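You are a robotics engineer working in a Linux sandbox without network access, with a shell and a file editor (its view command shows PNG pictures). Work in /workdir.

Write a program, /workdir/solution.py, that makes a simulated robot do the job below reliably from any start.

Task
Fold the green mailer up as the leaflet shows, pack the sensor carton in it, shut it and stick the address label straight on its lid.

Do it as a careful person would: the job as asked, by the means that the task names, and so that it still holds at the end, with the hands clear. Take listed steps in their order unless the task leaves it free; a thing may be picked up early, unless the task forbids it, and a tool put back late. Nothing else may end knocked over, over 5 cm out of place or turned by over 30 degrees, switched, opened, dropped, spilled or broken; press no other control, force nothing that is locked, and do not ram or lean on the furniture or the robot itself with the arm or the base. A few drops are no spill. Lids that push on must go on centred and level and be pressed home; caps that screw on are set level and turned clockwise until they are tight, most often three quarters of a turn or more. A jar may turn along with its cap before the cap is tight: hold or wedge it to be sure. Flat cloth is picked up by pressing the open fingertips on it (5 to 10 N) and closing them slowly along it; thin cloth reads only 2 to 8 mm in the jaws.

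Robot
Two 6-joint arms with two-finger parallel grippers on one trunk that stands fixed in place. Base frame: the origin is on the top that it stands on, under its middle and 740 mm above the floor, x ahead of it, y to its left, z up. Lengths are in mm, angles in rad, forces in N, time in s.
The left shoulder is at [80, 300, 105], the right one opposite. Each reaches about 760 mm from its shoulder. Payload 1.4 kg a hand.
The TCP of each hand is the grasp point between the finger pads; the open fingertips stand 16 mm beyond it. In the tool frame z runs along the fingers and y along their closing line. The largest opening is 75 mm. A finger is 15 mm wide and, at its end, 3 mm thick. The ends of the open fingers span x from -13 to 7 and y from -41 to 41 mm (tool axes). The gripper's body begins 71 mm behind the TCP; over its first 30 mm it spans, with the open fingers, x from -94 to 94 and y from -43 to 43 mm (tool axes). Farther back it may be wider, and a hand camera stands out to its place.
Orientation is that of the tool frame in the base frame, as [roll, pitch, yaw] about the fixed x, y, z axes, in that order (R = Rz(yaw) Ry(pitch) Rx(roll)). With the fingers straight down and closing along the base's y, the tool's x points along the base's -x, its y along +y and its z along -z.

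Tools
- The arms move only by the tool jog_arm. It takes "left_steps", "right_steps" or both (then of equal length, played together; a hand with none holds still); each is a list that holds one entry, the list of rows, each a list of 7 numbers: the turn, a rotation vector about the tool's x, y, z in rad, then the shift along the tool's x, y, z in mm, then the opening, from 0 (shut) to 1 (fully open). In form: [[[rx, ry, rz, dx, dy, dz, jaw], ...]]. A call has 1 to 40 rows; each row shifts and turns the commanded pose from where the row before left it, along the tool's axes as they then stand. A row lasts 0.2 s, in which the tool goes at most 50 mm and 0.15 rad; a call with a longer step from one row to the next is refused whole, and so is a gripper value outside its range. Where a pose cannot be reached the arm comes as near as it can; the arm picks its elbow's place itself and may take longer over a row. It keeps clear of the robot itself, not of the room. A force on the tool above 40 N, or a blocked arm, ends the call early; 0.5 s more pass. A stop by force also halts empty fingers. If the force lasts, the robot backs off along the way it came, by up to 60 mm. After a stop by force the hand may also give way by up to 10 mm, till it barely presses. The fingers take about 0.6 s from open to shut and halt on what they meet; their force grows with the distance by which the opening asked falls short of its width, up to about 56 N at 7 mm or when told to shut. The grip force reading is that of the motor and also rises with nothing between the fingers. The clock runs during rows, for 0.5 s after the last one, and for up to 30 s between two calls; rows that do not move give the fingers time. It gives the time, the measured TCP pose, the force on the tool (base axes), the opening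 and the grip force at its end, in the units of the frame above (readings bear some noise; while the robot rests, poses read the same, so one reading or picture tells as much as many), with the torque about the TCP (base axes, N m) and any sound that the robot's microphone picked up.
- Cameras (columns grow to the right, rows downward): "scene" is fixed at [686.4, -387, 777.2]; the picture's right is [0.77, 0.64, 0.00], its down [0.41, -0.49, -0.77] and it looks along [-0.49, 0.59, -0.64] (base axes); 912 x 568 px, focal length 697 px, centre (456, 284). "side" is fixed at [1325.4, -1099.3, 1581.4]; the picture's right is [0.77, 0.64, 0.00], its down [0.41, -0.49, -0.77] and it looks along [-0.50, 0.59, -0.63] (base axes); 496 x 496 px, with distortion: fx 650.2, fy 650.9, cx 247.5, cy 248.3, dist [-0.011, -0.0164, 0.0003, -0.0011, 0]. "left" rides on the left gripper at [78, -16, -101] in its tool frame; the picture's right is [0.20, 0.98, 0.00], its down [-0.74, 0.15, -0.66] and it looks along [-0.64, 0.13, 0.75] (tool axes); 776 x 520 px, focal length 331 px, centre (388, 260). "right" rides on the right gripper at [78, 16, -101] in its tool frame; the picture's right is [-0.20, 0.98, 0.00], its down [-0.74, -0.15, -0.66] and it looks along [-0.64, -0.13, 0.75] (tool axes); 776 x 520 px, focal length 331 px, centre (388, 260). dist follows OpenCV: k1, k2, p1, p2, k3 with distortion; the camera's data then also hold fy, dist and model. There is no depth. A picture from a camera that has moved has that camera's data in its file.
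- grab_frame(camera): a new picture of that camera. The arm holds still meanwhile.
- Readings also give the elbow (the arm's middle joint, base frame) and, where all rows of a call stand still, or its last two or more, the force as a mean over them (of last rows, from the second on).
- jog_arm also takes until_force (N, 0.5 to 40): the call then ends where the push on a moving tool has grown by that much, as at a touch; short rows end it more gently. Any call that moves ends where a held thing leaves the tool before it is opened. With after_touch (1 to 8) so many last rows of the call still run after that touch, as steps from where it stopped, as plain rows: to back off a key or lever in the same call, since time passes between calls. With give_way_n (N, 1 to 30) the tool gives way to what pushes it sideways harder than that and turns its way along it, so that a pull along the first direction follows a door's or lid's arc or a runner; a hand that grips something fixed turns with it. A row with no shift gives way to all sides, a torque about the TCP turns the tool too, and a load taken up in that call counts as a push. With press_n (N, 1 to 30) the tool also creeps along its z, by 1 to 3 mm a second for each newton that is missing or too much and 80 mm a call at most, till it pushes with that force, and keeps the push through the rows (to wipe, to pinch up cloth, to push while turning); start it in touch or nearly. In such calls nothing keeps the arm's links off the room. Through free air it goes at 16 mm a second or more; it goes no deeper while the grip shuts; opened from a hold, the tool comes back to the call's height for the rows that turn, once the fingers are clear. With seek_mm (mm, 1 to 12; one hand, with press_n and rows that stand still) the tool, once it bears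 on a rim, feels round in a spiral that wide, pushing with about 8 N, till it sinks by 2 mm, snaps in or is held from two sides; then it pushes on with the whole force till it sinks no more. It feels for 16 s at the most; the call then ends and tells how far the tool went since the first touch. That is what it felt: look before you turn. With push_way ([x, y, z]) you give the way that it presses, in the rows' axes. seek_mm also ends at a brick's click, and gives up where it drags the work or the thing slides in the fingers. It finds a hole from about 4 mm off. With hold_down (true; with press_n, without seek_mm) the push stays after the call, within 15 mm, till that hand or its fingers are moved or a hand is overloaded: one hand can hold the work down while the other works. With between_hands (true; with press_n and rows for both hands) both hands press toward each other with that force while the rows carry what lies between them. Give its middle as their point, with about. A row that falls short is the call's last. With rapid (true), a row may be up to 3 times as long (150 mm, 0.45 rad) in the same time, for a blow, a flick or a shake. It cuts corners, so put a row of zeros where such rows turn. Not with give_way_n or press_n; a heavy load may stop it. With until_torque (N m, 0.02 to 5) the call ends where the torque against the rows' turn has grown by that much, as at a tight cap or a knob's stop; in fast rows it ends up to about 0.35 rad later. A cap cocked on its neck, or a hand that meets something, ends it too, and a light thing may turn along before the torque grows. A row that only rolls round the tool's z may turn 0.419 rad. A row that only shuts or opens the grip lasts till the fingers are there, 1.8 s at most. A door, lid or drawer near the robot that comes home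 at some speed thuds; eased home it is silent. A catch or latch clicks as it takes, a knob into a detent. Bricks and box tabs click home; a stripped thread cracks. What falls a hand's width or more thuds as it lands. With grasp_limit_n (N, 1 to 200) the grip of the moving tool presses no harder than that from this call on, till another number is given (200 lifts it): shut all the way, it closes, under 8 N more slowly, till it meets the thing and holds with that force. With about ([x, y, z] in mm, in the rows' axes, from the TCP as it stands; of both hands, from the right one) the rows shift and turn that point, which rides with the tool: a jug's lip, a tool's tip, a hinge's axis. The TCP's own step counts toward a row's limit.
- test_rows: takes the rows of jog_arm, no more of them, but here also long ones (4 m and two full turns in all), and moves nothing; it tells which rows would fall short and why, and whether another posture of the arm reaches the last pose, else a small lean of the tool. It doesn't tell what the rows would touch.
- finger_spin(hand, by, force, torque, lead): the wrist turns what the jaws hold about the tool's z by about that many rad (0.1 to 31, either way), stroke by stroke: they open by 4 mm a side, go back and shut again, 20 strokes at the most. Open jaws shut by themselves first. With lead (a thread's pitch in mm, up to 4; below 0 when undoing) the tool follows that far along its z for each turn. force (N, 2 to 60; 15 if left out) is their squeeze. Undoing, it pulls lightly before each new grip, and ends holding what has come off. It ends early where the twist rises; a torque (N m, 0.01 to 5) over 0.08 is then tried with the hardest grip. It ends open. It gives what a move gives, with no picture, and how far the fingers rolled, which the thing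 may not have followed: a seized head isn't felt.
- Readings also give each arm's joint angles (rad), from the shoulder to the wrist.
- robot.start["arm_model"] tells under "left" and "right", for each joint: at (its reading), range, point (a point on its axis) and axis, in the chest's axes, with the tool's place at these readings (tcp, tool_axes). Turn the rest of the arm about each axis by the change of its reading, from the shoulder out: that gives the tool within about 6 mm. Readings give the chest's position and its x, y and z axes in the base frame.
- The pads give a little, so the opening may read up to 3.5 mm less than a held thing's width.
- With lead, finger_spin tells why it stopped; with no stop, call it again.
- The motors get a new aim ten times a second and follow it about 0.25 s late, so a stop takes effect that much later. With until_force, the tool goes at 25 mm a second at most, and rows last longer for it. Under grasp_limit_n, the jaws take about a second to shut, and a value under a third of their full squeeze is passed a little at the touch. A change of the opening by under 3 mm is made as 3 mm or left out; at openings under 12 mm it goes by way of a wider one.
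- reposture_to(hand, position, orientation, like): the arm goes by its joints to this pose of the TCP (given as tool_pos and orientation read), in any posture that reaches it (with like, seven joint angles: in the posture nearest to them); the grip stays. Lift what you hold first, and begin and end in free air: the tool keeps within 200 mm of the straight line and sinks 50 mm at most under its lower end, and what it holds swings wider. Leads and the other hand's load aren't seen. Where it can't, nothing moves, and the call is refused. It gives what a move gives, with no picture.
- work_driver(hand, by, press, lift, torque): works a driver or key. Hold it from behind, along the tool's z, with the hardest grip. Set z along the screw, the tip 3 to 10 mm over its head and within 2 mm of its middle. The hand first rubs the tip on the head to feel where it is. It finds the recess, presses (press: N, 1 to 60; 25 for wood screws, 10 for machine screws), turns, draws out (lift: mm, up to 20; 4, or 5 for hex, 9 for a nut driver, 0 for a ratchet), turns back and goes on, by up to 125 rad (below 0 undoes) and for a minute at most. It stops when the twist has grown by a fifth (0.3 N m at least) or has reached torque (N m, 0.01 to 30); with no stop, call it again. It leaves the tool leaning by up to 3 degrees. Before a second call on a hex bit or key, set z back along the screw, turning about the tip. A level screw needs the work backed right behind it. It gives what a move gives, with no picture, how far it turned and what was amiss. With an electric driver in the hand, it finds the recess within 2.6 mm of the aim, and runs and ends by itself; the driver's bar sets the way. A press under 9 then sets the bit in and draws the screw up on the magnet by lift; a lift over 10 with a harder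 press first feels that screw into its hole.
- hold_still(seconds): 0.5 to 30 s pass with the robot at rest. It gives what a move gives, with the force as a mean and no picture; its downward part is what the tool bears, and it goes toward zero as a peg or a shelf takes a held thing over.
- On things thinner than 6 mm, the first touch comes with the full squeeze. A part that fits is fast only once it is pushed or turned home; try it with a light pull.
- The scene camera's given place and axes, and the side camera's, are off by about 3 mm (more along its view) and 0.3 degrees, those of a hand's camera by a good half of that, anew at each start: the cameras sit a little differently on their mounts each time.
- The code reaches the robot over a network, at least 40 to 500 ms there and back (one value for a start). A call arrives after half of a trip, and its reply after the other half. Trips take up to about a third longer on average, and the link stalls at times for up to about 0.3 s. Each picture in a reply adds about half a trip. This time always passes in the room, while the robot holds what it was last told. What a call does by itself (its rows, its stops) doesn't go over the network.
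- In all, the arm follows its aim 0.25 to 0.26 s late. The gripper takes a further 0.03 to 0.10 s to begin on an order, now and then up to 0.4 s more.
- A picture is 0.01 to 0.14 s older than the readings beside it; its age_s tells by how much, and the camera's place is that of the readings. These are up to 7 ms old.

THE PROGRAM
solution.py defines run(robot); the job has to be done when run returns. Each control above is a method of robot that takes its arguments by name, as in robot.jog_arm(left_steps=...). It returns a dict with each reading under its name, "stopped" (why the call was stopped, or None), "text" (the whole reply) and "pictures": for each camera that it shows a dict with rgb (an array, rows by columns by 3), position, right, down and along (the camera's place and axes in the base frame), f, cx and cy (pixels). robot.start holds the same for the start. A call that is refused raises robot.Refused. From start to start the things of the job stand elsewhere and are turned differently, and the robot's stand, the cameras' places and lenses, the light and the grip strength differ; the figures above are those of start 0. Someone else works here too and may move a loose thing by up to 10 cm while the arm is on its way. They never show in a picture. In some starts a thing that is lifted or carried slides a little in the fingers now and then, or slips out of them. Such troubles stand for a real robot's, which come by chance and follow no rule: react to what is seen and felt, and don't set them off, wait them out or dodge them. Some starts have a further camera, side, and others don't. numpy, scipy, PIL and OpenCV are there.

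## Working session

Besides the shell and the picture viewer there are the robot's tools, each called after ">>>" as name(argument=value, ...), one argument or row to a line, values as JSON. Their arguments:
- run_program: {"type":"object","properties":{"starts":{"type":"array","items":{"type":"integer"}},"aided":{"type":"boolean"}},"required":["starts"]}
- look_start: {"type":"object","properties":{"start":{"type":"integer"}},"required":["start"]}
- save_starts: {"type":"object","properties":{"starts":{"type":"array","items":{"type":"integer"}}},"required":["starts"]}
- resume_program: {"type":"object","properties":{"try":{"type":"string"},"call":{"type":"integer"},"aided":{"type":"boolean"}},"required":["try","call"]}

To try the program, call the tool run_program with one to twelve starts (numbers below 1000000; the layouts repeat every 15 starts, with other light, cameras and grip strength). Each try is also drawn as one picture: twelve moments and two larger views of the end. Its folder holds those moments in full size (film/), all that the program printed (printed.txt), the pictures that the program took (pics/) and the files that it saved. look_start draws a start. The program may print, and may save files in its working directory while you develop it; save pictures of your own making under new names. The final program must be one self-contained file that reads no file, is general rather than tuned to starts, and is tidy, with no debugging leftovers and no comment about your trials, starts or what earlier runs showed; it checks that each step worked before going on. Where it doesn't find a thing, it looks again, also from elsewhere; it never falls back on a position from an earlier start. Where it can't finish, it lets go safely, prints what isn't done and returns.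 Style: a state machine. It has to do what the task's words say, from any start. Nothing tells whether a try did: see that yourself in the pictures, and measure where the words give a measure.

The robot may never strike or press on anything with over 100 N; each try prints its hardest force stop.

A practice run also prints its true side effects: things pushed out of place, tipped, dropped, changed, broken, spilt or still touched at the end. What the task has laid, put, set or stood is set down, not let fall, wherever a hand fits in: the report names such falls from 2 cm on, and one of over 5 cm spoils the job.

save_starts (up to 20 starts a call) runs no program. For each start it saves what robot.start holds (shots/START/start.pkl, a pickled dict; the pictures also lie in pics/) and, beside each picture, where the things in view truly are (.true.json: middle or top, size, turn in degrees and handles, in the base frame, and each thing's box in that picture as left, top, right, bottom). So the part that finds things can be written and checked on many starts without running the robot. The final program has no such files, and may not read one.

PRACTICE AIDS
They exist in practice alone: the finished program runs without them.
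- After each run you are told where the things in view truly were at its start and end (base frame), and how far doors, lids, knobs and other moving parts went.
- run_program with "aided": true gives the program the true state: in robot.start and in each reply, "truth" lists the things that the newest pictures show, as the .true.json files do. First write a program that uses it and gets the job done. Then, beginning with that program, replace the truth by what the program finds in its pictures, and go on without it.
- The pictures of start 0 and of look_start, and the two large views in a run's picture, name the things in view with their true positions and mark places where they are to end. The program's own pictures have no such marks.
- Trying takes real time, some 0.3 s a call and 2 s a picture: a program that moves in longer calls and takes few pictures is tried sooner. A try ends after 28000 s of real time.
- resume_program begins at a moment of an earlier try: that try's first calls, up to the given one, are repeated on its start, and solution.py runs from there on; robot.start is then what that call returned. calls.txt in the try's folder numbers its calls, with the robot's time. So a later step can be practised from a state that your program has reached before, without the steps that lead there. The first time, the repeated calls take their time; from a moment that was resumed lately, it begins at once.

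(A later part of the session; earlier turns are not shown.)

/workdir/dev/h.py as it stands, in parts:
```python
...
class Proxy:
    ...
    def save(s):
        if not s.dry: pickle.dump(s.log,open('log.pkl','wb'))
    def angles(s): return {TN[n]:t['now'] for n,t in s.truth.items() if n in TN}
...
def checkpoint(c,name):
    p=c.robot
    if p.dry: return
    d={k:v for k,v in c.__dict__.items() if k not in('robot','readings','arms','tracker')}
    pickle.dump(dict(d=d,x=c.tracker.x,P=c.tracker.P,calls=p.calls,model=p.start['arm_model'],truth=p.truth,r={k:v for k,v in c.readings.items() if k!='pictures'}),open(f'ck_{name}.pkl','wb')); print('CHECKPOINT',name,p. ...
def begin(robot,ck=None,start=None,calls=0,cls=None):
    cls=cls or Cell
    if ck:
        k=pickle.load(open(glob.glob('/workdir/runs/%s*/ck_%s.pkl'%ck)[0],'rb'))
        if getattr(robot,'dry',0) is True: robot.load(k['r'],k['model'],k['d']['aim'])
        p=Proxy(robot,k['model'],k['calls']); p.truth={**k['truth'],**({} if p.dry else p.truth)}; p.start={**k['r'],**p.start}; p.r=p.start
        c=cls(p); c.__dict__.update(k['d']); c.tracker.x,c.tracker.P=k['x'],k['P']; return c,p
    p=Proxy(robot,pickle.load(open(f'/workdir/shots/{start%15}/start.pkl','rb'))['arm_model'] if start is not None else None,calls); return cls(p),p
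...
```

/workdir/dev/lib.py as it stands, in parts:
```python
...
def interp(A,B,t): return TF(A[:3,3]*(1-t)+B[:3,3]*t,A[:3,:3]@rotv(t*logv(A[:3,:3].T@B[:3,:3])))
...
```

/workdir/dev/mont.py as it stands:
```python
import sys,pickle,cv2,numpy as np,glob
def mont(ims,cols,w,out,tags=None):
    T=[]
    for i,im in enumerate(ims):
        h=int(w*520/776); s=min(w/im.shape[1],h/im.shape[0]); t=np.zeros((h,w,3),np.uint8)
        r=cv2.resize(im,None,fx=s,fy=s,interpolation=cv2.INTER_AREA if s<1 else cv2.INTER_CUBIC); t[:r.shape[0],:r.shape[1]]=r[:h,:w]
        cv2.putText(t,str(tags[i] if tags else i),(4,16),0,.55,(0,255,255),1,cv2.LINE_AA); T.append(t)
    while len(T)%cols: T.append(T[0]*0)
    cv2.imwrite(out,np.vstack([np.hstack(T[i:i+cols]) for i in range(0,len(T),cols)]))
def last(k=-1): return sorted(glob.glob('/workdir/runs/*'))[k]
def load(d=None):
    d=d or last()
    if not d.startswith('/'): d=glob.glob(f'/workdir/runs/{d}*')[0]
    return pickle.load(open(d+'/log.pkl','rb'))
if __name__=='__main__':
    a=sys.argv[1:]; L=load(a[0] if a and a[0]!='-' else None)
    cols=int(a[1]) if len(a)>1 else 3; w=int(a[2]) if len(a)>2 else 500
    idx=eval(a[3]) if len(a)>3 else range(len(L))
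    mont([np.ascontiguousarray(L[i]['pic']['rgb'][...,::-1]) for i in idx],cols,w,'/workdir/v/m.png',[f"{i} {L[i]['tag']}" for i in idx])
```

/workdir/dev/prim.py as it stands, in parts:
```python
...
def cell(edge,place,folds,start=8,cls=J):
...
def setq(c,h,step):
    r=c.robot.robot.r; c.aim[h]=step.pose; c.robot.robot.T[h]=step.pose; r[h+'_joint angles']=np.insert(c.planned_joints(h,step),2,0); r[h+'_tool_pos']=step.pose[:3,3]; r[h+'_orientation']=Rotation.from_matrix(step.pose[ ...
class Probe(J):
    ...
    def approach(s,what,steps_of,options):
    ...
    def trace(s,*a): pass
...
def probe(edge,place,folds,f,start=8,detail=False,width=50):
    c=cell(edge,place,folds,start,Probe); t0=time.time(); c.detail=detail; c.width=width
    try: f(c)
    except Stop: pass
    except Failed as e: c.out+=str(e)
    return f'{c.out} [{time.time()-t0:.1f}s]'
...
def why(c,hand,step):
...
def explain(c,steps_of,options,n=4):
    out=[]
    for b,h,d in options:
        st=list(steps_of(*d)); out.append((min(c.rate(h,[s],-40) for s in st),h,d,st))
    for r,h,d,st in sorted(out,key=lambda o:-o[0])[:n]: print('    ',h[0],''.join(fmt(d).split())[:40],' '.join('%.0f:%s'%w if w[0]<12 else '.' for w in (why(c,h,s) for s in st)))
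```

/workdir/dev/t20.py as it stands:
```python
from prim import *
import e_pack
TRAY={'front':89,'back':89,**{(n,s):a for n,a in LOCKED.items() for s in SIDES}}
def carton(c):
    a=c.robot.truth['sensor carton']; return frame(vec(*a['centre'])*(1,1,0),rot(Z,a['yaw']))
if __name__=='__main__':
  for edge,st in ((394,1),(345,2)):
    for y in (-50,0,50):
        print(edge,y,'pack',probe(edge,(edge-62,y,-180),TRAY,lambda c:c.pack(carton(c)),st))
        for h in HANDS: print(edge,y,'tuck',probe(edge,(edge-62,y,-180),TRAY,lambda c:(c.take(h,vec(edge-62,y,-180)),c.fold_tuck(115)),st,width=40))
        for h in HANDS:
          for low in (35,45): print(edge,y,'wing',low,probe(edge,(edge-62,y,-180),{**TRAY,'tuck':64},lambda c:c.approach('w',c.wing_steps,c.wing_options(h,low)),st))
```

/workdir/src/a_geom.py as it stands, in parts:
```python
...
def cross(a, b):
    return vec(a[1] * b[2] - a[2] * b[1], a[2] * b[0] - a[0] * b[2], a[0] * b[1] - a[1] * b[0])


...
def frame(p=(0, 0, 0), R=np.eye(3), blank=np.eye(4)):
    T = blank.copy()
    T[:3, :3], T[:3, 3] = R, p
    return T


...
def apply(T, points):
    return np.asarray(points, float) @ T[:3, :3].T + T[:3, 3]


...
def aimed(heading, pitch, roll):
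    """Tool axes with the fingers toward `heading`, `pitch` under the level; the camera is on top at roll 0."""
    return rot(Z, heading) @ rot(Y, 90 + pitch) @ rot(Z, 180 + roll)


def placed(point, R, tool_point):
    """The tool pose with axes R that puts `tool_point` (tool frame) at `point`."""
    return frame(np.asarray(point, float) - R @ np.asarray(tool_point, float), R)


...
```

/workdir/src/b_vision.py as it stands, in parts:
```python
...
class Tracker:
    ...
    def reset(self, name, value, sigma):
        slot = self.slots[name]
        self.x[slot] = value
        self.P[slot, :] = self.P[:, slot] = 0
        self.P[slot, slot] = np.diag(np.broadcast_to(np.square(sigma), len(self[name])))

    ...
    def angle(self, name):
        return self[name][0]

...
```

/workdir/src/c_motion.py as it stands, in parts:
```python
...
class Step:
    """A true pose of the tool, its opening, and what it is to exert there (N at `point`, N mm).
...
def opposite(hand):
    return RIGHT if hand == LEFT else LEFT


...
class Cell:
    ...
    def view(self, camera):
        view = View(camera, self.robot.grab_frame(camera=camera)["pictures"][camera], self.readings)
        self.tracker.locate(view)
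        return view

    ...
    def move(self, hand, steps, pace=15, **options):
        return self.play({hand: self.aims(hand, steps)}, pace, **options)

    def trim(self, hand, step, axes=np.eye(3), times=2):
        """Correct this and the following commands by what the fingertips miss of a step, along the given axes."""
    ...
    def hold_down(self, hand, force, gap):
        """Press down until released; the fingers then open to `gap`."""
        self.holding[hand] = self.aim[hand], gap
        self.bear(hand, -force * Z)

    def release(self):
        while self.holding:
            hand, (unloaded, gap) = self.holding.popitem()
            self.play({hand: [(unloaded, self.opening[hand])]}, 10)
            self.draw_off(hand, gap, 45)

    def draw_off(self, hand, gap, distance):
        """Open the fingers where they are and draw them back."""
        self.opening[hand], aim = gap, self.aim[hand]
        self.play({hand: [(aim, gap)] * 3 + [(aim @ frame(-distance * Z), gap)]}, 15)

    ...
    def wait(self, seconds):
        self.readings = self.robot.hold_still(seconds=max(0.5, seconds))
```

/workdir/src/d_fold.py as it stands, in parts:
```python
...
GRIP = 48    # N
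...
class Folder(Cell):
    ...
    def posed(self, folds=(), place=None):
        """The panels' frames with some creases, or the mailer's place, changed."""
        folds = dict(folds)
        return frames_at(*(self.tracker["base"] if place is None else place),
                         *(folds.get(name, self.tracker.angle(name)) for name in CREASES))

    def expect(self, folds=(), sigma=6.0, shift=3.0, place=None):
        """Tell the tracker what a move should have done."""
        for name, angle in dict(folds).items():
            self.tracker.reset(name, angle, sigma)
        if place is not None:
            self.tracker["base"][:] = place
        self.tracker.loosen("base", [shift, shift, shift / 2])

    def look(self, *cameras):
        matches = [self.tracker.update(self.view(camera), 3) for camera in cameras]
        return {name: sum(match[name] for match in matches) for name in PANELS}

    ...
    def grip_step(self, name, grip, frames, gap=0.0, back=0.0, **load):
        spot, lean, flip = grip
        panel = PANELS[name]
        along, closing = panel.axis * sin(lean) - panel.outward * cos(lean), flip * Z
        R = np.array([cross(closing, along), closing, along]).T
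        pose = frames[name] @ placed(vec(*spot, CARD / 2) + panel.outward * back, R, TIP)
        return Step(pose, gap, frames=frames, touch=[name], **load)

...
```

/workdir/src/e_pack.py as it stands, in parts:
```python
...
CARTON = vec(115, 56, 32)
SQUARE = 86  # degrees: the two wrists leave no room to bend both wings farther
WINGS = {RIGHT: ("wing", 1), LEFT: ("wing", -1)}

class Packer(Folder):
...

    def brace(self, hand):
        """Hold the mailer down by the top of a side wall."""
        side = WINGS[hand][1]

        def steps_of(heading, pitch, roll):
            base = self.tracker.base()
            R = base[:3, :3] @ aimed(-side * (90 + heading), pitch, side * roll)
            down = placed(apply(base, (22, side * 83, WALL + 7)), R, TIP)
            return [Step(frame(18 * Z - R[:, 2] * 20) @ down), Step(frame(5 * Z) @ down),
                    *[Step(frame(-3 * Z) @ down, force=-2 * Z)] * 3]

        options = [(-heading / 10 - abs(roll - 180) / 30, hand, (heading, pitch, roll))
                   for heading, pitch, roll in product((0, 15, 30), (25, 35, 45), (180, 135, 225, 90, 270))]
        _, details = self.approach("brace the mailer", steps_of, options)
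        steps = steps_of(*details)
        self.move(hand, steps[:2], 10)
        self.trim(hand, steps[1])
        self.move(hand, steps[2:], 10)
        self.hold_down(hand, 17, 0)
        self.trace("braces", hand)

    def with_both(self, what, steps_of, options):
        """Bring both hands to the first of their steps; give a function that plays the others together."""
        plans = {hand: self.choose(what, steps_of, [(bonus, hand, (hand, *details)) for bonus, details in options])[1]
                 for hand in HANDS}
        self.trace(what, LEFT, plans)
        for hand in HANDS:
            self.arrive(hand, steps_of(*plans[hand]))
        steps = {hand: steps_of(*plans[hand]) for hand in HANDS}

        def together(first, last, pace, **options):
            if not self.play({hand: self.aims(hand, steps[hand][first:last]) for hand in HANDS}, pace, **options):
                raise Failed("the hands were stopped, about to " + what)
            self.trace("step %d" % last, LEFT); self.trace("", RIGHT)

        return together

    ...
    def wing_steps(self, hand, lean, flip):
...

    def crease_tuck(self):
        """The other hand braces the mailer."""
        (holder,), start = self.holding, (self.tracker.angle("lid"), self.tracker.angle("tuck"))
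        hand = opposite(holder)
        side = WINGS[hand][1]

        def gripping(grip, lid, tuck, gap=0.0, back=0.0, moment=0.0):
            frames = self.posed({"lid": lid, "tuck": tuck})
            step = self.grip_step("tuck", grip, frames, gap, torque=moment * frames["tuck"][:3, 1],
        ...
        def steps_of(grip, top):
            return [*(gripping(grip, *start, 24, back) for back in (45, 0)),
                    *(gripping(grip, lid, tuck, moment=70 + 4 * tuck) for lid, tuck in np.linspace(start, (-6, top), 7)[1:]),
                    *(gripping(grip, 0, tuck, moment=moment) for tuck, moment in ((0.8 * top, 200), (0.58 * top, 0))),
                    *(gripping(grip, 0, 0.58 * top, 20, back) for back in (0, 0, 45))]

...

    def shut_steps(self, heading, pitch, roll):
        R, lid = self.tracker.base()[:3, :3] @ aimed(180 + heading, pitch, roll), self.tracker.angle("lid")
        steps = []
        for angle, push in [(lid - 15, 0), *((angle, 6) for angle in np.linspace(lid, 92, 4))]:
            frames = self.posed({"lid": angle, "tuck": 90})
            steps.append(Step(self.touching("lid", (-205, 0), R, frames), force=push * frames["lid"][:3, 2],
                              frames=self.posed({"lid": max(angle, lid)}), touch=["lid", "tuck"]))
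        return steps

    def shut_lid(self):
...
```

```bash
cd /workdir; cp src/e_pack.py dev/old_e_pack_f2.txt; python3 - <<'EOF'
import re
s=open('src/e_pack.py').read()
a=s.index('    def crease_tuck(self):'); b=s.index('    def shut_steps(')
new='''    def straddle(self, aim, lid, tuck, reach, gap, push=0.0, down=0.0, tilt=0.0):
        """One fingertip is on the tuck flap, `reach` from its crease, and pushes it; the other is over the lid."""
        side, across, lean, flip = aim
        frames, R = self.posed({"lid": lid, "tuck": tuck}), self.tracker.base()[:3, :3] @ rot(Y, tilt)
        along, closing = R @ vec(0, -side * sin(lean), -cos(lean)), R @ (flip * X)
        front = TIP + flip * Y * (gap / 2 + np.interp(lid + tuck - tilt, (60, 120), (3, 0)))
        point = apply(frames["tuck"], (-225 - reach, side * across, 0)) + R @ Z * 6 * sin(lean)
        return Step(placed(point, np.array([cross(closing, along), closing, along]).T, front), gap,
                    push * frames["tuck"][:3, 2] - down * Z, front, frames=frames, touch=["lid", "tuck"])

    def tuck_steps(self, *aim):
        lid = self.tracker.angle("lid")
        steps = [self.straddle(aim, *stage) for stage in [
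            (lid - 8, 0, 42, 56), (lid, 0, 42, 56), (14, 1, 42, 56, 0.8), (STOP - 2, 4, 42, 56, 1.5),
            (STOP, 25, 42, 56, 4), (STOP + 1, 45, 41, 56, 6), (STOP + 2, 65, 40, 56, 8), (STOP + 1, 85, 39, 54, 10),
            (STOP, 103, 38, 48, 11), (STOP, 128, 36, 32, 3, 4), (STOP - 4, 156, 37, 16, 0, 3),
            (STOP - 6, 115, 40, 54), (14, 100, 50, 66)]]
        steps[0].frames = self.posed()
        return steps + [Step(frame(45 * Z) @ steps[-1].pose, 66, frames=steps[-1].frames)]

    def crease_tuck(self):
        """The other hand braces the mailer; the lid comes to lean on the wings."""
        (holder,) = self.holding
        hand = opposite(holder)
        options = [(-lean / 10, hand, (WINGS[hand][1], across, lean, flip))
                   for across, lean, flip in product((0, 25), (15, 30, 40, 50), SIDES)]
        _, aim = self.approach("crease the tuck flap", self.tuck_steps, options)
        steps = self.tuck_steps(*aim)
        self.trim(hand, steps[0])
        for i in range(1, 11):
            self.move(hand, steps[i:i + 1], 8, grasp_limit_n=GRIP); self.view(holder)
            self.trace("tuck %d %s" % (i, apply(inv(self.tracker.base()) @ steps[i].pose, TIP)), hand)
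        self.wait(6)
        self.move(hand, steps[11:], 10)
        self.expect({"lid": 12, "tuck": 85}, 8, 2)
        self.look("scene", hand)

    # The flat of each shut hand pushes a wing square by its edge; together they draw the lid down.

    def squeeze_steps(self, hand, heading, pitch, roll):
        wing, start, rest = WINGS[hand], self.tracker.angle("lid"), self.tracker.angle(WINGS[hand])
        R = self.tracker.base()[:3, :3] @ aimed(-wing[1] * (90 + heading), pitch, wing[1] * roll)

        def pushing(lid, across, angle, push=0.0, drag=0.0):
            frames = self.posed({"lid": lid, **{name: angle for name in WINGS.values()}})
            point = apply(frames["lid"], (-192, wing[1] * across, 27))
            return Step(placed(point, R, TIP), touch=[wing], frames=frames,
                        force=-push * wing[1] * frames["lid"][:3, 1] - drag * Z)

        return [pushing(start, 135, rest), pushing(start, 110, rest), pushing(start, 96, 68, 3),
                pushing(start, 83, 88, 8), *(pushing(lid, 83, 88, 8, lid / 30) for lid in np.linspace(start, 60, 6)[1:]),
                pushing(60, 84, 88), pushing(60, 110, 88)]

    def squeeze_wings(self):
        together = self.with_both("put the wings in", self.squeeze_steps, [
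            (heading / 3, (heading, *aim)) for heading, *aim in product((55, 62, 70), (25, 35, 45, 55), (160, 180, 200))])
        for i in range(1, 11):
            together(i, i + 1, 8); self.view(RIGHT)
        for hand in HANDS: self.draw_off(hand, 0, 45); self.trace("off", hand)
        self.expect({"lid": 57, **{name: 87 for name in WINGS.values()}}, 5, 6)
        self.look("scene", *HANDS)

    def entry_steps(self, *aim):
        """The fingers pinch flap and lid together and lead the flap in behind the front wall."""
        lid, rest = self.tracker.angle("lid"), self.tracker.angle("tuck")
        level = min(lid, 58)

        def pinching(lid, tuck, gap, down=0.0):
            return self.straddle(aim, lid, tuck, 30, gap, down=down, tilt=lid + tuck / 2 - 90 - 4)

        span = 60 * cos(rest / 2) + 4
        steps = [pinching(lid, rest, span), pinching(level, 100, 40, 2), pinching(level, 114, 34, 2),
                 pinching(66, 112, 34, 4), pinching(72, 110, 34, 4)]
        above, opened = steps[0].pose @ frame(-35 * Z), steps[-1].pose @ frame(-8 * Z)
        return [Step(above, span), *steps, Step(opened, 52, frames=steps[-1].frames, touch=["lid", "tuck"]),
                Step(opened @ frame(-40 * Z), 52, frames=steps[-1].frames)]

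    def enter_tuck(self):
        options = [(-lean / 5, hand, (WINGS[hand][1], 0, lean, flip))
                   for hand, lean, flip in product(HANDS, (0, 15, 30), SIDES)]
        hand, aim = self.approach("put the tuck flap in", self.entry_steps, options)
        steps = self.entry_steps(*aim)
        self.move(hand, steps[:1])
        self.trim(hand, steps[0])
        for i in range(1, 8):
            self.move(hand, steps[i:i + 1], 8, grasp_limit_n=GRIP); self.view("scene")
            self.trace("entry %d %s" % (i, apply(inv(self.tracker.base()) @ steps[i].pose, TIP)), hand)
        self.expect({"lid": 70, "tuck": 102}, 6, 3)
        self.look("scene", hand)

'''
s=s[:a]+new+s[b:]
s=s.replace('WINGS = {RIGHT','STOP = 29    # degrees: the lid, when its sprung wings stand on the side walls\nWINGS = {RIGHT')
s=s.replace('''        def steps_of(heading, pitch, roll):
            base = self.tracker.base()
            R = base[:3, :3] @ aimed(-side * (90 + heading), pitch, side * roll)
            down = placed(apply(base, (22, side * 83, WALL + 7)), R, TIP)
            return [Step(frame(18 * Z - R[:, 2] * 20) @ down), Step(frame(5 * Z) @ down),
                    *[Step(frame(-3 * Z) @ down, force=-2 * Z)] * 3]
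''','''        def steps_of(heading, pitch, roll):
            base = self.tracker.base()
            R = base[:3, :3] @ aimed(-side * (90 + heading), pitch, side * roll)
            down = placed(apply(base, (32, side * 83, WALL + 7)), R, TIP)
            return [Step(frame(18 * Z - R[:, 2] * 20) @ down), Step(frame(5 * Z) @ down),
                    *[Step(frame(-3 * Z) @ down, force=-2 * Z, frames=self.posed({"lid": STOP + 4}))] * 3]
''')
open('src/e_pack.py','w').write(s)
EOF
cat > dev/t24.py <<'EOF'
from t20 import *
W={('wing',1):50,('wing',-1):50}; W2={('wing',1):87,('wing',-1):87}
def both(c,f,opts):
    for h in HANDS:
        o=[(b,h,(h,*d)) for b,d in opts]; explain(c,f,o,3)
for x in (332,295):
    print(x,'tuck',probe(x+62,(x,0,-180),{**TRAY,**W},lambda c:(c.things.pop('carton'),c.brace(LEFT),c.crease_tuck()),1,detail=True))
    c=cell(x+62,(x,0,-180),{**TRAY,**W,'lid':12,'tuck':85},1,Probe); c.things.pop('carton')
    for hd in (55,62,70):
        print(' heading',hd); explain(c,c.squeeze_steps,[(0,RIGHT,(RIGHT,hd,*a)) for a in product((25,35,45,55),(160,180,200))],2)
    print(x,'entry',probe(x+62,(x,0,-180),{**TRAY,**W2,'lid':57,'tuck':85},lambda c:(c.things.pop('carton'),c.enter_tuck()),1,detail=True))
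EOF
cd dev; python3 t24.py
```

```text
     r (1,0,50,1) . . . . . 10:tipA/o.rootA 11:tipA/o.rootA 11:tipA/o.rootA 12:tipA/o.rootA . . . . .
     r (1,25,50,1) 10:j3 . . . . . . . . . 6:rootA/w+ . . .
     r (1,25,30,-1) -2:j3 -0:j5 -3:j5 -5:j5 -7:j5 -8:j5 -8:j5 -8:j5 -7:j5 -7:j5 -5:j5 -6:j5 -5:j5 -5:j5
     r (1,25,40,-1) 2:j5 1:j5 -2:j5 -4:j5 -6:j5 -7:j5 -7:j5 -7:j5 -6:j5 -6:j5 -10:rootB/w+ -5:j5 -4:j5 -4:j5
332 tuck 11 l (30,45,135) || 10 r (1,0,50,1) [1.6s]
 heading 55
     r ('right',55,45,200) . . . . . 11:rootA/LI 10:rootA/LI 9:rootA/LI 9:rootA/LI 10:rootA/LI .
     r ('right',55,35,180) . . . . . . 11:rootA/LI 7:rootA/LI 7:rootA/LI 8:rootA/LI 6:j2
 heading 62
     r ('right',62,45,200) . . . . . 11:rootA/LI 10:rootA/LI 8:rootA/LI 7:rootA/LI 8:rootA/LI .
     r ('right',62,35,200) . . . . . . . 11:j2 9:j2 8:j2 6:j2
 heading 70
     r ('right',70,35,200) . . . . . 11:rootA/TU 10:rootA/TU 10:rootA/TU 9:rootA/LI 10:rootA/LI 7:j2
     r ('right',70,45,200) . . . 10:rootA/TU 9:rootA/TU 9:rootA/TU 9:rootA/TU 7:rootA/LI 5:rootA/LI 6:rootA/LI .
     r (1,0,30,1) . . . . . . . .
     l (-1,0,30,-1) . . . . . . . .
     r (1,0,15,1) . . . . . . . .
     l (-1,0,15,-1) . . . . . . . .
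332 entry 16 l (-1,0,15,-1) [0.8s]
     r (1,0,50,1) . . . . . 10:tipA/o.rootA 11:tipA/o.rootA 11:tipA/o.rootA 12:tipA/o.rootA . . . . .
     r (1,25,50,1) . . . . . . . . . . 6:rootA/w+ . . .
     r (1,0,40,1) 5:j3 9:j3 . . . 10:tipA/o.rootA 10:tipA/o.rootA 9:tipA/o.rootA 11:rootA/o.rail 10:rootA/o.rail . 11:rootA/o.rail . .
     r (1,25,40,1) 5:j3 8:j3 . . . . . . . . . . . .
295 tuck 8 l (30,45,135) || 10 r (1,0,50,1) [1.7s]
 heading 55
     r ('right',55,45,200) . . . . . 11:rootA/LI 10:rootA/LI 9:rootA/LI 9:rootA/LI 10:rootA/LI .
     r ('right',55,55,200) . . . 11:rootA/TU 9:rootA/LI 6:rootA/LI 5:rootA/LI 5:rootA/LI 5:rootA/LI 6:rootA/LI .
 heading 62
     r ('right',62,45,200) . . . . . 11:rootA/LI 10:rootA/LI 8:rootA/LI 7:rootA/LI 8:rootA/LI .
     r ('right',62,35,180) . . . 11:rootA/TU 12:rootA/TU 12:rootA/TU 10:rootA/TU 6:rootA/LI 5:rootA/LI 6:rootA/LI 4:j2
 heading 70
     r ('right',70,45,200) . . . 10:rootA/TU 9:rootA/TU 9:rootA/TU 9:rootA/TU 7:rootA/LI 5:rootA/LI 6:rootA/LI .
     r ('right',70,35,200) . . . . . 11:rootA/TU 10:rootA/TU 10:rootA/TU 8:j2 8:j2 4:j2
     r (1,0,30,1) . . . . . . . .
     l (-1,0,30,-1) . . . . . . . .
     r (1,0,15,1) . . . . . . . .
     l (-1,0,15,-1) . . . . . . . .
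295 entry 18 l (-1,0,15,-1) [0.7s]
```

```bash
cd /workdir/dev; cat > exp.py <<'EOF'
from dj import *
from d_fold import *
CK=('044_start1','wings')
def go(c,p):
    c.brace(LEFT); c.crease_tuck(); c.release(); c.wait(5); c.trace('rest'); checkpoint(c,'tuck')
    c.squeeze_wings(); c.wait(5); c.trace('end'); checkpoint(c,'in')
    if p.angles()['lid']>40 or p.dry:
        c.enter_tuck(); checkpoint(c,'entered')
        c.shut_lid(); c.wait(30); c.trace('end'); checkpoint(c,'shut')
def run(robot):
    c,p=begin(robot,ck=CK,cls=J)
    try: go(c,p)
    finally: p.save()
EOF
python3 dry.py 044 2>&1 | tail -15 | cut -c1-150
```

```text
  off r [ 55.7 123.2 103.4] F[0. 0. 0.] gap 2.4/0 
  end 
  put the tuck flap in (-1,0,15,-1) l [ 32.4  -9.  137.4] F[ 1. -1. -1.] gap 48.2/0 
  entry 1 [ 29.2   0.  103.8] l [ 29.1   0.1 103.8] F[ 1. -1. -1.] gap 48.2/0 
  entry 2 [ 27.4   0.  101.5] l [ 27.4   0.1 101.5] F[ 1. -1. -1.] gap 40.0/0 
  entry 3 [ 24.3   0.  100.2] l [ 24.3   0.1 100.2] F[ 1. -1. -1.] gap 34.0/0 
  entry 4 [30.4  0.  86.7] l [30.4  0.1 86.7] F[ 1. -1. -1.] gap 34.0/0 
  entry 5 [33.6 -0.  77.1] l [33.6  0.1 77.1] F[ 1. -1. -1.] gap 34.0/0 
  entry 6 [37.8 -2.1 83.6] l [37.8 -2.  83.6] F[ 1. -1. -1.] gap 52.0/0 
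  entry 7 [ 58.8 -12.4 116. ] l [ 58.8 -12.4 116. ] F[ 1. -1. -1.] gap 52.0/0 
  shut the lid (0,70,-180) l [ 10.1   0.1 119.3] F[ 1. -1. -1.] gap 2.4/0 
  down l [32.1  0.1 62.9] F[ 1. -1. -1.] gap 2.4/0 
  pressed l [ 45.9 -13.1  37.6] F[ 1. -1. -1.] gap 2.4/0 
  end 
dry ok, robot s 87.4 cpu 3.7
```

>>> resume_program(
  try="044_start1",
  call=309,
  aided=true,
)

```text
start 1: the program crashed; ended at 836 s after 43 calls; force stops 0; side effects: none; picture: runs/045_start1/film.png
truly, at the start (base frame, mm): green mailer middle [199.0, 242.0, 2.0], turned 103.0 degrees; sensor carton middle [136.0, -116.0, 16.0], turned 91.0 degrees; green mailer inside top [195.0, 241.0, 3.0], turned 103.0 degrees; address label middle [124.0, 554.0, 75.0], turned 91.0 degrees; green mailer front wall middle [282.0, 262.0, 2.0], turned to 0.0 degrees (shut 90.0, open 0.0); green mailer right front ear middle [256.0, 368.0, 2.0], turned to -0.0 degrees (shut 90.0, open 0.0); green mailer left front ear middle [307.0, 154.0, 2.0], turned to -0.0 degrees (shut 90.0, open 0.0); green mailer right outer wall middle [172.0, 356.0, 2.0], turned to -0.0 degrees (shut 90.0, open 0.0); green mailer left outer wall middle [226.0, 127.0, 2.0], turned to -0.0 degrees (shut 90.0, open 0.0); green mailer right wall top middle [164.0, 388.0, 2.0], turned to 0.0 degrees (shut 90.0, open 0.0); green mailer left wall top middle [234.0, 96.0, 2.0], turned to 0.0 degrees (shut 90.0, open 0.0); green mailer right inner wall middle [157.0, 418.0, 2.0], turned to 0.0 degrees (shut 90.0, open 0.0); green mailer left inner wall middle [241.0, 65.0, 2.0], turned to 0.0 degrees (shut 90.0, open 0.0); green mailer back wall middle [116.0, 222.0, 2.0], turned to -0.0 degrees (shut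 90.0, open 0.0); green mailer right back ear middle [92.0, 329.0, 2.0], turned to 0.0 degrees (shut 90.0, open 0.0); green mailer left back ear middle [143.0, 115.0, 2.0], turned to 0.0 degrees (shut 90.0, open 0.0)
truly, at the end (base frame, mm): green mailer middle [270.0, 2.0, 2.0], turned -108.0 degrees; sensor carton middle [274.0, 7.0, 19.0], turned 74.0 degrees; green mailer inside top [274.0, 1.0, 3.0], turned -108.0 degrees; address label middle [124.0, 554.0, 75.0], turned 91.0 degrees; green mailer tuck flap middle [292.0, -5.0, 191.0], turned to 1.1 degrees (shut 90.0, open 0.0); green mailer left wall top middle [296.0, 83.0, 59.0], turned to 95.0 degrees (shut 90.0, open 0.0); green mailer left lid wing middle [324.0, 82.0, 110.0], turned to 44.6 degrees (shut 90.0, open 0.0); green mailer left outer wall middle [297.0, 87.0, 31.0], turned to 89.5 degrees (shut 90.0, open 0.0); green mailer left inner wall middle [294.0, 80.0, 30.0], turned to 84.3 degrees (shut 90.0, open 0.0); green mailer lid middle [310.0, -11.0, 113.0], turned to 12.2 degrees (shut 90.0, open 0.0); green mailer front wall middle [216.0, 19.0, 30.0], turned to 89.5 degrees (shut 90.0, open 0.0); green mailer right lid wing middle [269.0, -95.0, 111.0], turned to 42.7 degrees (shut 90.0, open 0.0); green mailer back wall middle [323.0, -15.0, 31.0], turned to 91.2 degrees (shut 90.0, open 0.0); green mailer right wall top middle [244.0, -79.0, 59.0], turned to 95.0 degrees (shut 90.0, open 0.0); green mailer right inner wall middle [245.0, -75.0, 30.0], turned to 84.3 degrees (shut 90.0, open 0.0); green mailer right outer wall middle [243.0, -82.0, 31.0], turned to 89.5 degrees (shut 90.0, open 0.0)
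truly, parts that move: green mailer front wall turns from 90 (shut) to 0 (open) degrees: 0 at the start, 0 to 89.5 on the way, 89.5 at the end; green mailer right front ear turns from 90 (shut) to 0 (open) degrees: -0 at the start, -0 to 89.5 on the way, 89.5 at the end; green mailer left front ear turns from 90 (shut) to 0 (open) degrees: -0 at the start, -0 to -0 on the way, -0 at the end; green mailer right outer wall turns from 90 (shut) to 0 (open) degrees: -0 at the start, -0 to 89.6 on the way, 89.5 at the end; green mailer left outer wall turns from 90 (shut) to 0 (open) degrees: -0 at the start, -0 to 90.4 on the way, 89.5 at the end; green mailer right wall top turns from 90 (shut) to 0 (open) degrees: 0 at the start, 0 to 95.4 on the way, 95 at the end; green mailer left wall top turns from 90 (shut) to 0 (open) degrees: 0 at the start, 0 to 95.4 on the way, 95 at the end; green mailer right inner wall turns from 90 (shut) to 0 (open) degrees: 0 at the start, 0 to 99.3 on the way, 84.3 at the end
c335
  tuck 7 [  3.9  -0.  146.9] r [-19.2  15.9 121.2] F[ 1. -1.  2.] gap 53.0/0 LI=15 w-=45 w+=43 | [278.   1. 164.] 0 c337
  tuck 8 [ -1.1  -0.  138.4] r [-34.7  22.5 107.4] F[-1. -0. -0.] gap 47.1/0 LI=12 w-=45 w+=43 | [278.   1. 164.] 0 c339
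  tuck 9 [ -6.7   0.  129.9] r [-19.6  14.8 109. ] F[0. 0. 1.] gap 31.9/0 LI=12 w-=45 w+=43 | [278.   1. 164.] 0 c341
  tuck 10 [-20.1  -0.  128.4] r [-16.2   8.1 111.9] F[-1. -0. -0.] gap 16.1/0 LI=12 w-=45 w+=43 | [278.   1. 164.] 0 c343
   look 12 sr [  0 128] err [58.3  3.8 17.2] t+-15 t--16 i++16 i-+16 BA-3 w-+5 w++5 TU+84
   ADOPT
  rest LI=12 w-=45 w+=43 | [270.   2. 162.] 0 c352
CHECKPOINT tuck 352
     r ('right',55,25,180) -0:j1 8:j1 11:j2 . 11:rootA/TU 6:rootA/TU 6:rootA/TU 7:rail/TU 2:rail/TU 3:rail/TU 2:j2
     r ('right',62,25,200) 2:j1 10:j1 . . . . 8:rail/TU 2:rail/TU -1:rail/TU -0:rail/TU 5:j2
     r ('right',55,35,200) 3:j1 10:j1 . . . 9:rail/TU 3:rail/TU 1:rail/TU -1:rail/TU -1:rail/TU 7:j2
     r ('right',55,35,180) 6:j1 . . 9:rootA/TU -1:rootA/TU -1:rootA/TU 1:rootA/TU -1:rail/TU -1:rail/TU -1:rail/TU 9:j2
Traceback (most recent call last):
  File "solution.py", line 3, in run
    def run(robot): exp.run(robot)
                    ~~~~~~~^^^^^^^
  File "/workdir/dev/exp.py", line 12, in run
    try: go(c,p)
         ~~^^^^^
  File "/workdir/dev/exp.py", line 6, in go
    c.squeeze_wings(); c.wait(5); c.trace('end'); checkpoint(c,'in')
    ~~~~~~~~~~~~~~~^^
  File "/workdir/src/e_pack.py", line 166, in squeeze_wings
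    together = self.with_both("put the wings in", self.squeeze_steps, [
  File "/workdir/src/e_pack.py", line 72, in with_both
    plans = {hand: self.choose(what, steps_of, [(bonus, hand, (hand, *details)) for bonus, details in options])[1]
                   ~~~~~~~~~~~^^^^^^^^^^^^^^^^^^^^^^^^^^^^^^^^^^^^^^^^^^^^^^^^^^^^^^^^^^^^^^^^^^^^^^^^^^^^^^^^^
  File "/workdir/dev/dj.py", line 27, in choose
    try: return super().choose(what,steps_of,options)
                ~~~~~~~~~~~~~~^^^^^^^^^^^^^^^^^^^^^^^
  File "/workdir/src/c_motion.py", line 202, in choose
    raise Failed("found no room to " + what)
c_motion.Failed: found no room to put the wings in
```

```bash
cd /workdir; cut -c1-170 runs/045_start1/printed.txt | head -14; cd dev; python3 mont.py 045 4 400 "range(2,12)"
```

```text
   look 0 l [ 99 109] err [ 0.4 -0.1  0.3]
  brace the mailer (30,45,135) l [ 35.4 -93.4 100.4] F[-0. -0. -0.] gap 0.0/34 w-=50 w+=47 | [328.   6. 179.] 0 c313
  braces l [ 38.5 -94.6  49.1] F[-2.  3. 21.] gap 0.0/34 w-=49 w+=47 | [329.   5. 179.] 0 c318
   look 1 r [34 39] err [-0.7  0.8  0.2]
  crease the tuck flap (1,0,50,1) r [-111.7    0.8  215.1] F[1. 0. 1.] gap 56.4/0 w-=49 w+=47 | [329.   5. 179.] 0 c322
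  tuck 1 [-93.8   0.  216.5] r [-96.6   0.1 214.4] F[-3. -1. -1.] gap 56.4/0 w-=49 w+=47 | [330.   4. 179.] 0 c325
  tuck 2 [-56.4  -0.  213.1] r [-60.1  -1.3 211.7] F[ 2. -0.  0.] gap 56.1/0 LI=10 w-=49 w+=47 TU=2 | [330.   4. 179.] 0 c327
  tuck 3 [-21.9   0.  201. ] r [-26.1  -0.8 201.4] F[1. 0. 1.] gap 56.1/0 LI=9 w-=48 w+=46 TU=2 | [321.   1. 174.] 10 c329
  tuck 4 [ -5.5  -0.  188.7] r [  1.9  -0.4 186.4] F[1. 0. 5.] gap 56.1/0 LI=15 w-=48 w+=46 TU=2 | [319.   1. 174.] 17 c331
  tuck 5 [  3.4  -0.  174.1] r [  3.   -3.2 178.4] F[2. 0. 6.] gap 56.1/0 LI=22 w-=47 w+=45 TU=2 | [319.   1. 174.] 14 c333
  tuck 6 [  7.2   0.  158.5] r [-18.1  -1.1 165.7] F[ 3. -1.  6.] gap 56.1/0 LI=28 w-=46 w+=44 TU=2 | [321.   1. 174.] 3 c335
  tuck 7 [  3.9  -0.  146.9] r [-19.2  15.9 121.2] F[ 1. -1.  2.] gap 53.0/0 LI=15 w-=45 w+=43 | [278.   1. 164.] 0 c337
  tuck 8 [ -1.1  -0.  138.4] r [-34.7  22.5 107.4] F[-1. -0. -0.] gap 47.1/0 LI=12 w-=45 w+=43 | [278.   1. 164.] 0 c339
  tuck 9 [ -6.7   0.  129.9] r [-19.6  14.8 109. ] F[0. 0. 1.] gap 31.9/0 LI=12 w-=45 w+=43 | [278.   1. 164.] 0 c341
```

View /workdir/v/m.png

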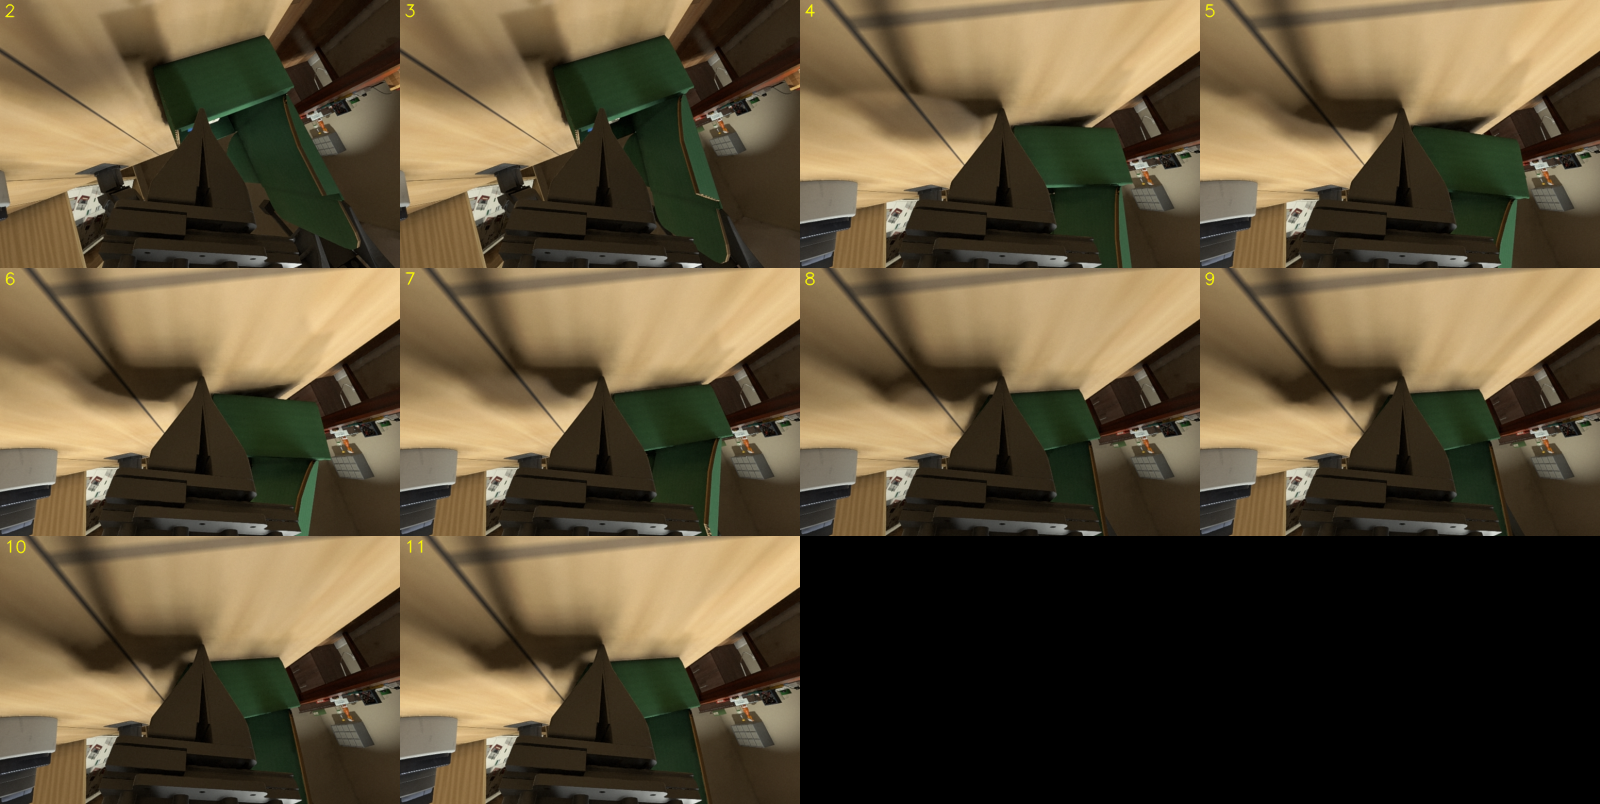

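```bash
cd /workdir; python3 - <<'EOF'
s=open('src/e_pack.py').read()
a=s.index('    def brace(self'); b=s.index('    def with_both(')
new='''    def brace(self, hand):
        """Hold the mailer down by the carton in it."""
        side = WINGS[hand][1]

        def steps_of(across, heading, pitch, roll):
            base = self.tracker.base()
            R = base[:3, :3] @ aimed(-side * (90 + heading), pitch, side * roll)
            down = placed(apply(base, (4, side * across, CARD + CARTON[2] + 4)), R, TIP)
            return [Step(frame(10 * Z - R[:, 2] * 40) @ down), Step(frame(5 * Z) @ down),
                    *[Step(frame(-3 * Z) @ down, force=-2 * Z, frames=self.posed({"lid": STOP + 4, "tuck": 110}))] * 3]

        options = [(across / 5 - heading / 10, hand, (across, heading, pitch, roll)) for across, heading, pitch, roll
                   in product((25, 35, 45), (25, 35, 45, 55, 65), (38, 46, 54), (90, 135, 180, 225, 270))]
        _, details = self.approach("brace the mailer", steps_of, options)
        steps = steps_of(*details)
        self.move(hand, steps[:2], 10)
        self.trim(hand, steps[1])
        self.move(hand, steps[2:], 10)
        self.hold_down(hand, 15, 0)
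        self.trace("braces", hand)

'''
open('src/e_pack.py','w').write(s[:a]+new+s[b:])
EOF
cat > dev/t24.py <<'EOF'
from t20 import *
W={('wing',1):50,('wing',-1):50}; W2={('wing',1):87,('wing',-1):87}
for x,y in ((332,0),(295,0),(320,60)):
    print(x,y,'brace',probe(x+62,(x,y,-180),{**TRAY,**W},lambda c:(c.things.pop('carton'),c.brace(LEFT),c.crease_tuck()),1,detail=True))
EOF
cd dev; python3 t24.py
```

```text
     l (45,55,46,90) . 3:rootB/FR -9:rail/TU -9:rail/TU -9:rail/TU
     l (35,65,46,90) . 3:rootB/FR -9:rail/TU -9:rail/TU -9:rail/TU
     l (25,55,46,90) . 3:rootB/FR -10:rail/TU -10:rail/TU -10:rail/TU
     l (45,65,38,135) . 1:rootB/FR -10:rail/TU -10:rail/TU -10:rail/TU
332 0 brace -- [4.2s]
     l (45,55,46,90) . 3:rootB/FR -9:rail/TU -9:rail/TU -9:rail/TU
     l (35,65,46,90) . 3:rootB/FR -9:rail/TU -9:rail/TU -9:rail/TU
     l (25,55,46,90) . 3:rootB/FR -10:rail/TU -10:rail/TU -10:rail/TU
     l (45,65,38,135) . 1:rootB/FR -10:rail/TU -10:rail/TU -10:rail/TU
295 0 brace -- [4.3s]
     l (45,55,46,90) 7:j2 3:rootB/FR -9:rail/TU -9:rail/TU -9:rail/TU
     l (35,65,46,90) . 3:rootB/FR -9:rail/TU -9:rail/TU -9:rail/TU
     l (25,55,46,90) 9:j2 3:rootB/FR -10:rail/TU -10:rail/TU -10:rail/TU
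     l (45,65,38,135) 7:j2 1:rootB/FR -10:rail/TU -10:rail/TU -10:rail/TU
320 60 brace -- [4.7s]
```

```bash
cd /workdir; python3 - <<'EOF'
s=open('src/e_pack.py').read()
a=s.index('    def brace(self'); b=s.index('    def with_both(')
new='''    def brace(self, hand):
        """Hold the mailer down with the flat of the shut fingers, laid across a side wall."""
        side = WINGS[hand][1]

        def steps_of(heading, pitch, roll):
            base = self.tracker.base()
            R = base[:3, :3] @ aimed(-side * (90 + heading), pitch, side * roll)
            down = placed(apply(base, (18, side * 88, WALL + 9)), R, TIP - 17 * Z)
            return [Step(frame(18 * Z - R[:, 2] * 25) @ down), Step(frame(5 * Z) @ down),
                    *[Step(frame(-3 * Z) @ down, force=-2 * Z, frames=self.posed({"lid": STOP + 4, "tuck": 110}))] * 3]

        options = [(-pitch, hand, (heading, pitch, roll))
                   for heading, pitch, roll in product((0, 10, 20, 30), (14, 19, 24, 29), (90, 270))]
        _, details = self.approach("brace the mailer", steps_of, options)
        steps = steps_of(*details)
        self.move(hand, steps[:2], 10)
        self.trim(hand, steps[1])
        self.move(hand, steps[2:], 10)
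        self.hold_down(hand, 15, 0)
        self.trace("braces", hand)

'''
open('src/e_pack.py','w').write(s[:a]+new+s[b:])
EOF
cd dev; python3 t24.py
```

```text
     r (1,0,50,1) . . . . . . . . . . . . . .
     r (1,25,50,1) 10:j3 . . . . . . . . . 6:rootA/w+ . . .
     r (1,25,30,-1) -2:j3 -0:j5 -3:j5 -5:j5 -7:j5 -8:j5 -8:j5 -8:j5 -7:j5 -7:j5 -5:j5 -6:j5 -5:j5 -5:j5
     r (1,25,40,-1) 2:j5 1:j5 -2:j5 -4:j5 -6:j5 -7:j5 -7:j5 -7:j5 -6:j5 -6:j5 -10:rootB/w+ -5:j5 -4:j5 -4:j5
332 0 brace 0 l (10,14,270) || 12 r (1,0,50,1) [1.0s]
     l (10,14,270) 2:j2 -0:j2 -1:j2 -1:j2 -1:j2
     l (10,19,270) 6:j2 3:j2 -2:rootB/w- -2:rootB/w- -2:rootB/w-
     l (20,29,270) 5:j2 2:j2 -2:rootB/w- -2:rootB/w- -2:rootB/w-
     l (20,24,270) 0:j2 -2:j2 -2:j2 -2:j2 -2:j2
295 0 brace -- [0.6s]
     r (1,0,50,1) . . . . . . . . . . . . . .
     r (1,25,50,1) . . . . . . . . . . 6:rootA/w+ . . .
     r (1,25,30,-1) -8:j5 -9:j5 -12:j5 -16:j5 -17:j5 -18:j5 -19:j5 -18:j5 -18:j5 -17:j5 -16:j5 -16:j5 -16:j5 -16:j5
     r (1,25,40,-1) -8:j5 -10:j5 -13:j5 -16:j5 -18:j5 -19:j5 -19:j5 -19:j5 -18:j5 -17:j5 -16:j5 -16:j5 -16:j5 -16:j5
320 60 brace 0 l (10,14,270) || 16 r (1,0,50,1) [1.1s]
```

```bash
cd /workdir/dev; cat > t25.py <<'EOF'
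from t20 import *
W={('wing',1):50,('wing',-1):50}
for x in (332,295):
  for lean,wa in product((30,37,44,51),(50,35)):
    c=cell(x+62,(x,0,-180),{**TRAY},1,Probe); c.things.pop('carton')
    best=[]
    for flip in SIDES:
        wing=('wing',-1); grip=((-188,-106),-lean,-flip)
        pre=[why(c,LEFT,s) for s in c.wing_steps(LEFT,lean,flip)]
        st=[c.grip_step(wing,grip,c.posed({**W,wing:wa,'lid':29,'tuck':t})) for t in (0,45,85,130)]
        w=[why(c,LEFT,s) for s in st]; best.append((min(pre)[0],flip,min(pre),w,st))
    _,flip,pre,w,st=max(best,key=lambda b:b[0])
    print(x,lean,wa,flip,'pre %.0f:%s |'%pre,' '.join('%.0f:%s'%a for a in w),end=' | ')
    setq(c,LEFT,st[0]); c.holding[LEFT]=0
    for n,a in {**W,wing:wa,'lid':29}.items(): c.tracker.reset(n,a,1)
    r=[]
    for aim in product((1,),(0,25),(30,40,50),SIDES):
        ws=[why(c,RIGHT,s) for s in c.tuck_steps(*aim)[3:]]; r.append((min(ws),aim))
    print('%.0f:%s'%max(r)[0],max(r)[1])
EOF
python3 t25.py
```

```text
332 30 50 1 pre 17:j3 | -12:j2 -12:j2 -12:j2 -12:j2 | 21:tipA/o.rail (1, 0, 50, 1)
332 30 35 1 pre 17:j3 | -7:j2 -7:j2 -7:j2 -7:j2 | 22:rail/w+ (1, 0, 50, 1)
332 37 50 1 pre 15:j3 | -5:j2 -5:j2 -5:j2 -5:j2 | 17:tipA/o.rail (1, 0, 50, 1)
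332 37 35 1 pre 15:j3 | -1:j2 -1:j2 -1:j2 -1:j2 | 20:rootA/o.rootB (1, 0, 50, 1)
332 44 50 1 pre 12:rootB/TU | 2:j2 2:j2 2:j2 2:j2 | 14:rootA/o.rootB (1, 25, 40, 1)
332 44 35 1 pre 12:rootB/TU | 6:j2 6:j2 6:j2 6:j2 | 15:rootA/o.rootB (1, 0, 50, 1)
332 51 50 1 pre 1:rootB/TU | 10:j2 4:rootB/TU 10:j2 10:j2 | 11:rootA/o.rootB (1, 25, 40, 1)
332 51 35 1 pre 1:rootB/TU | 12:rootB/TU 9:rootB/TU 13:j2 13:j2 | 13:rootA/o.rootB (1, 25, 40, 1)
295 30 50 1 pre 9:j1 | -15:j2 -15:j2 -15:j2 -15:j2 | 21:tipA/o.rail (1, 0, 50, 1)
295 30 35 1 pre 9:j1 | -11:j2 -11:j2 -11:j2 -11:j2 | 22:rail/w+ (1, 0, 50, 1)
295 37 50 1 pre 16:j1 | -8:j2 -8:j2 -8:j2 -8:j2 | 17:tipA/o.rail (1, 0, 50, 1)
295 37 35 1 pre 16:j1 | -4:j2 -4:j2 -4:j2 -4:j2 | 20:rootA/o.rootB (1, 0, 50, 1)
295 44 50 1 pre 12:rootB/TU | -0:j2 -0:j2 -0:j2 -0:j2 | 14:rootA/o.rootB (1, 25, 40, 1)
295 44 35 1 pre 12:rootB/TU | 2:j2 2:j2 2:j2 2:j2 | 15:rootA/o.rootB (1, 0, 50, 1)
295 51 50 1 pre 1:rootB/TU | 7:j2 4:rootB/TU 7:j2 7:j2 | 11:rootA/o.rootB (1, 25, 40, 1)
295 51 35 1 pre 1:rootB/TU | 9:j2 9:rootB/TU 9:j2 9:j2 | 13:rootA/o.rootB (1, 25, 40, 1)
```

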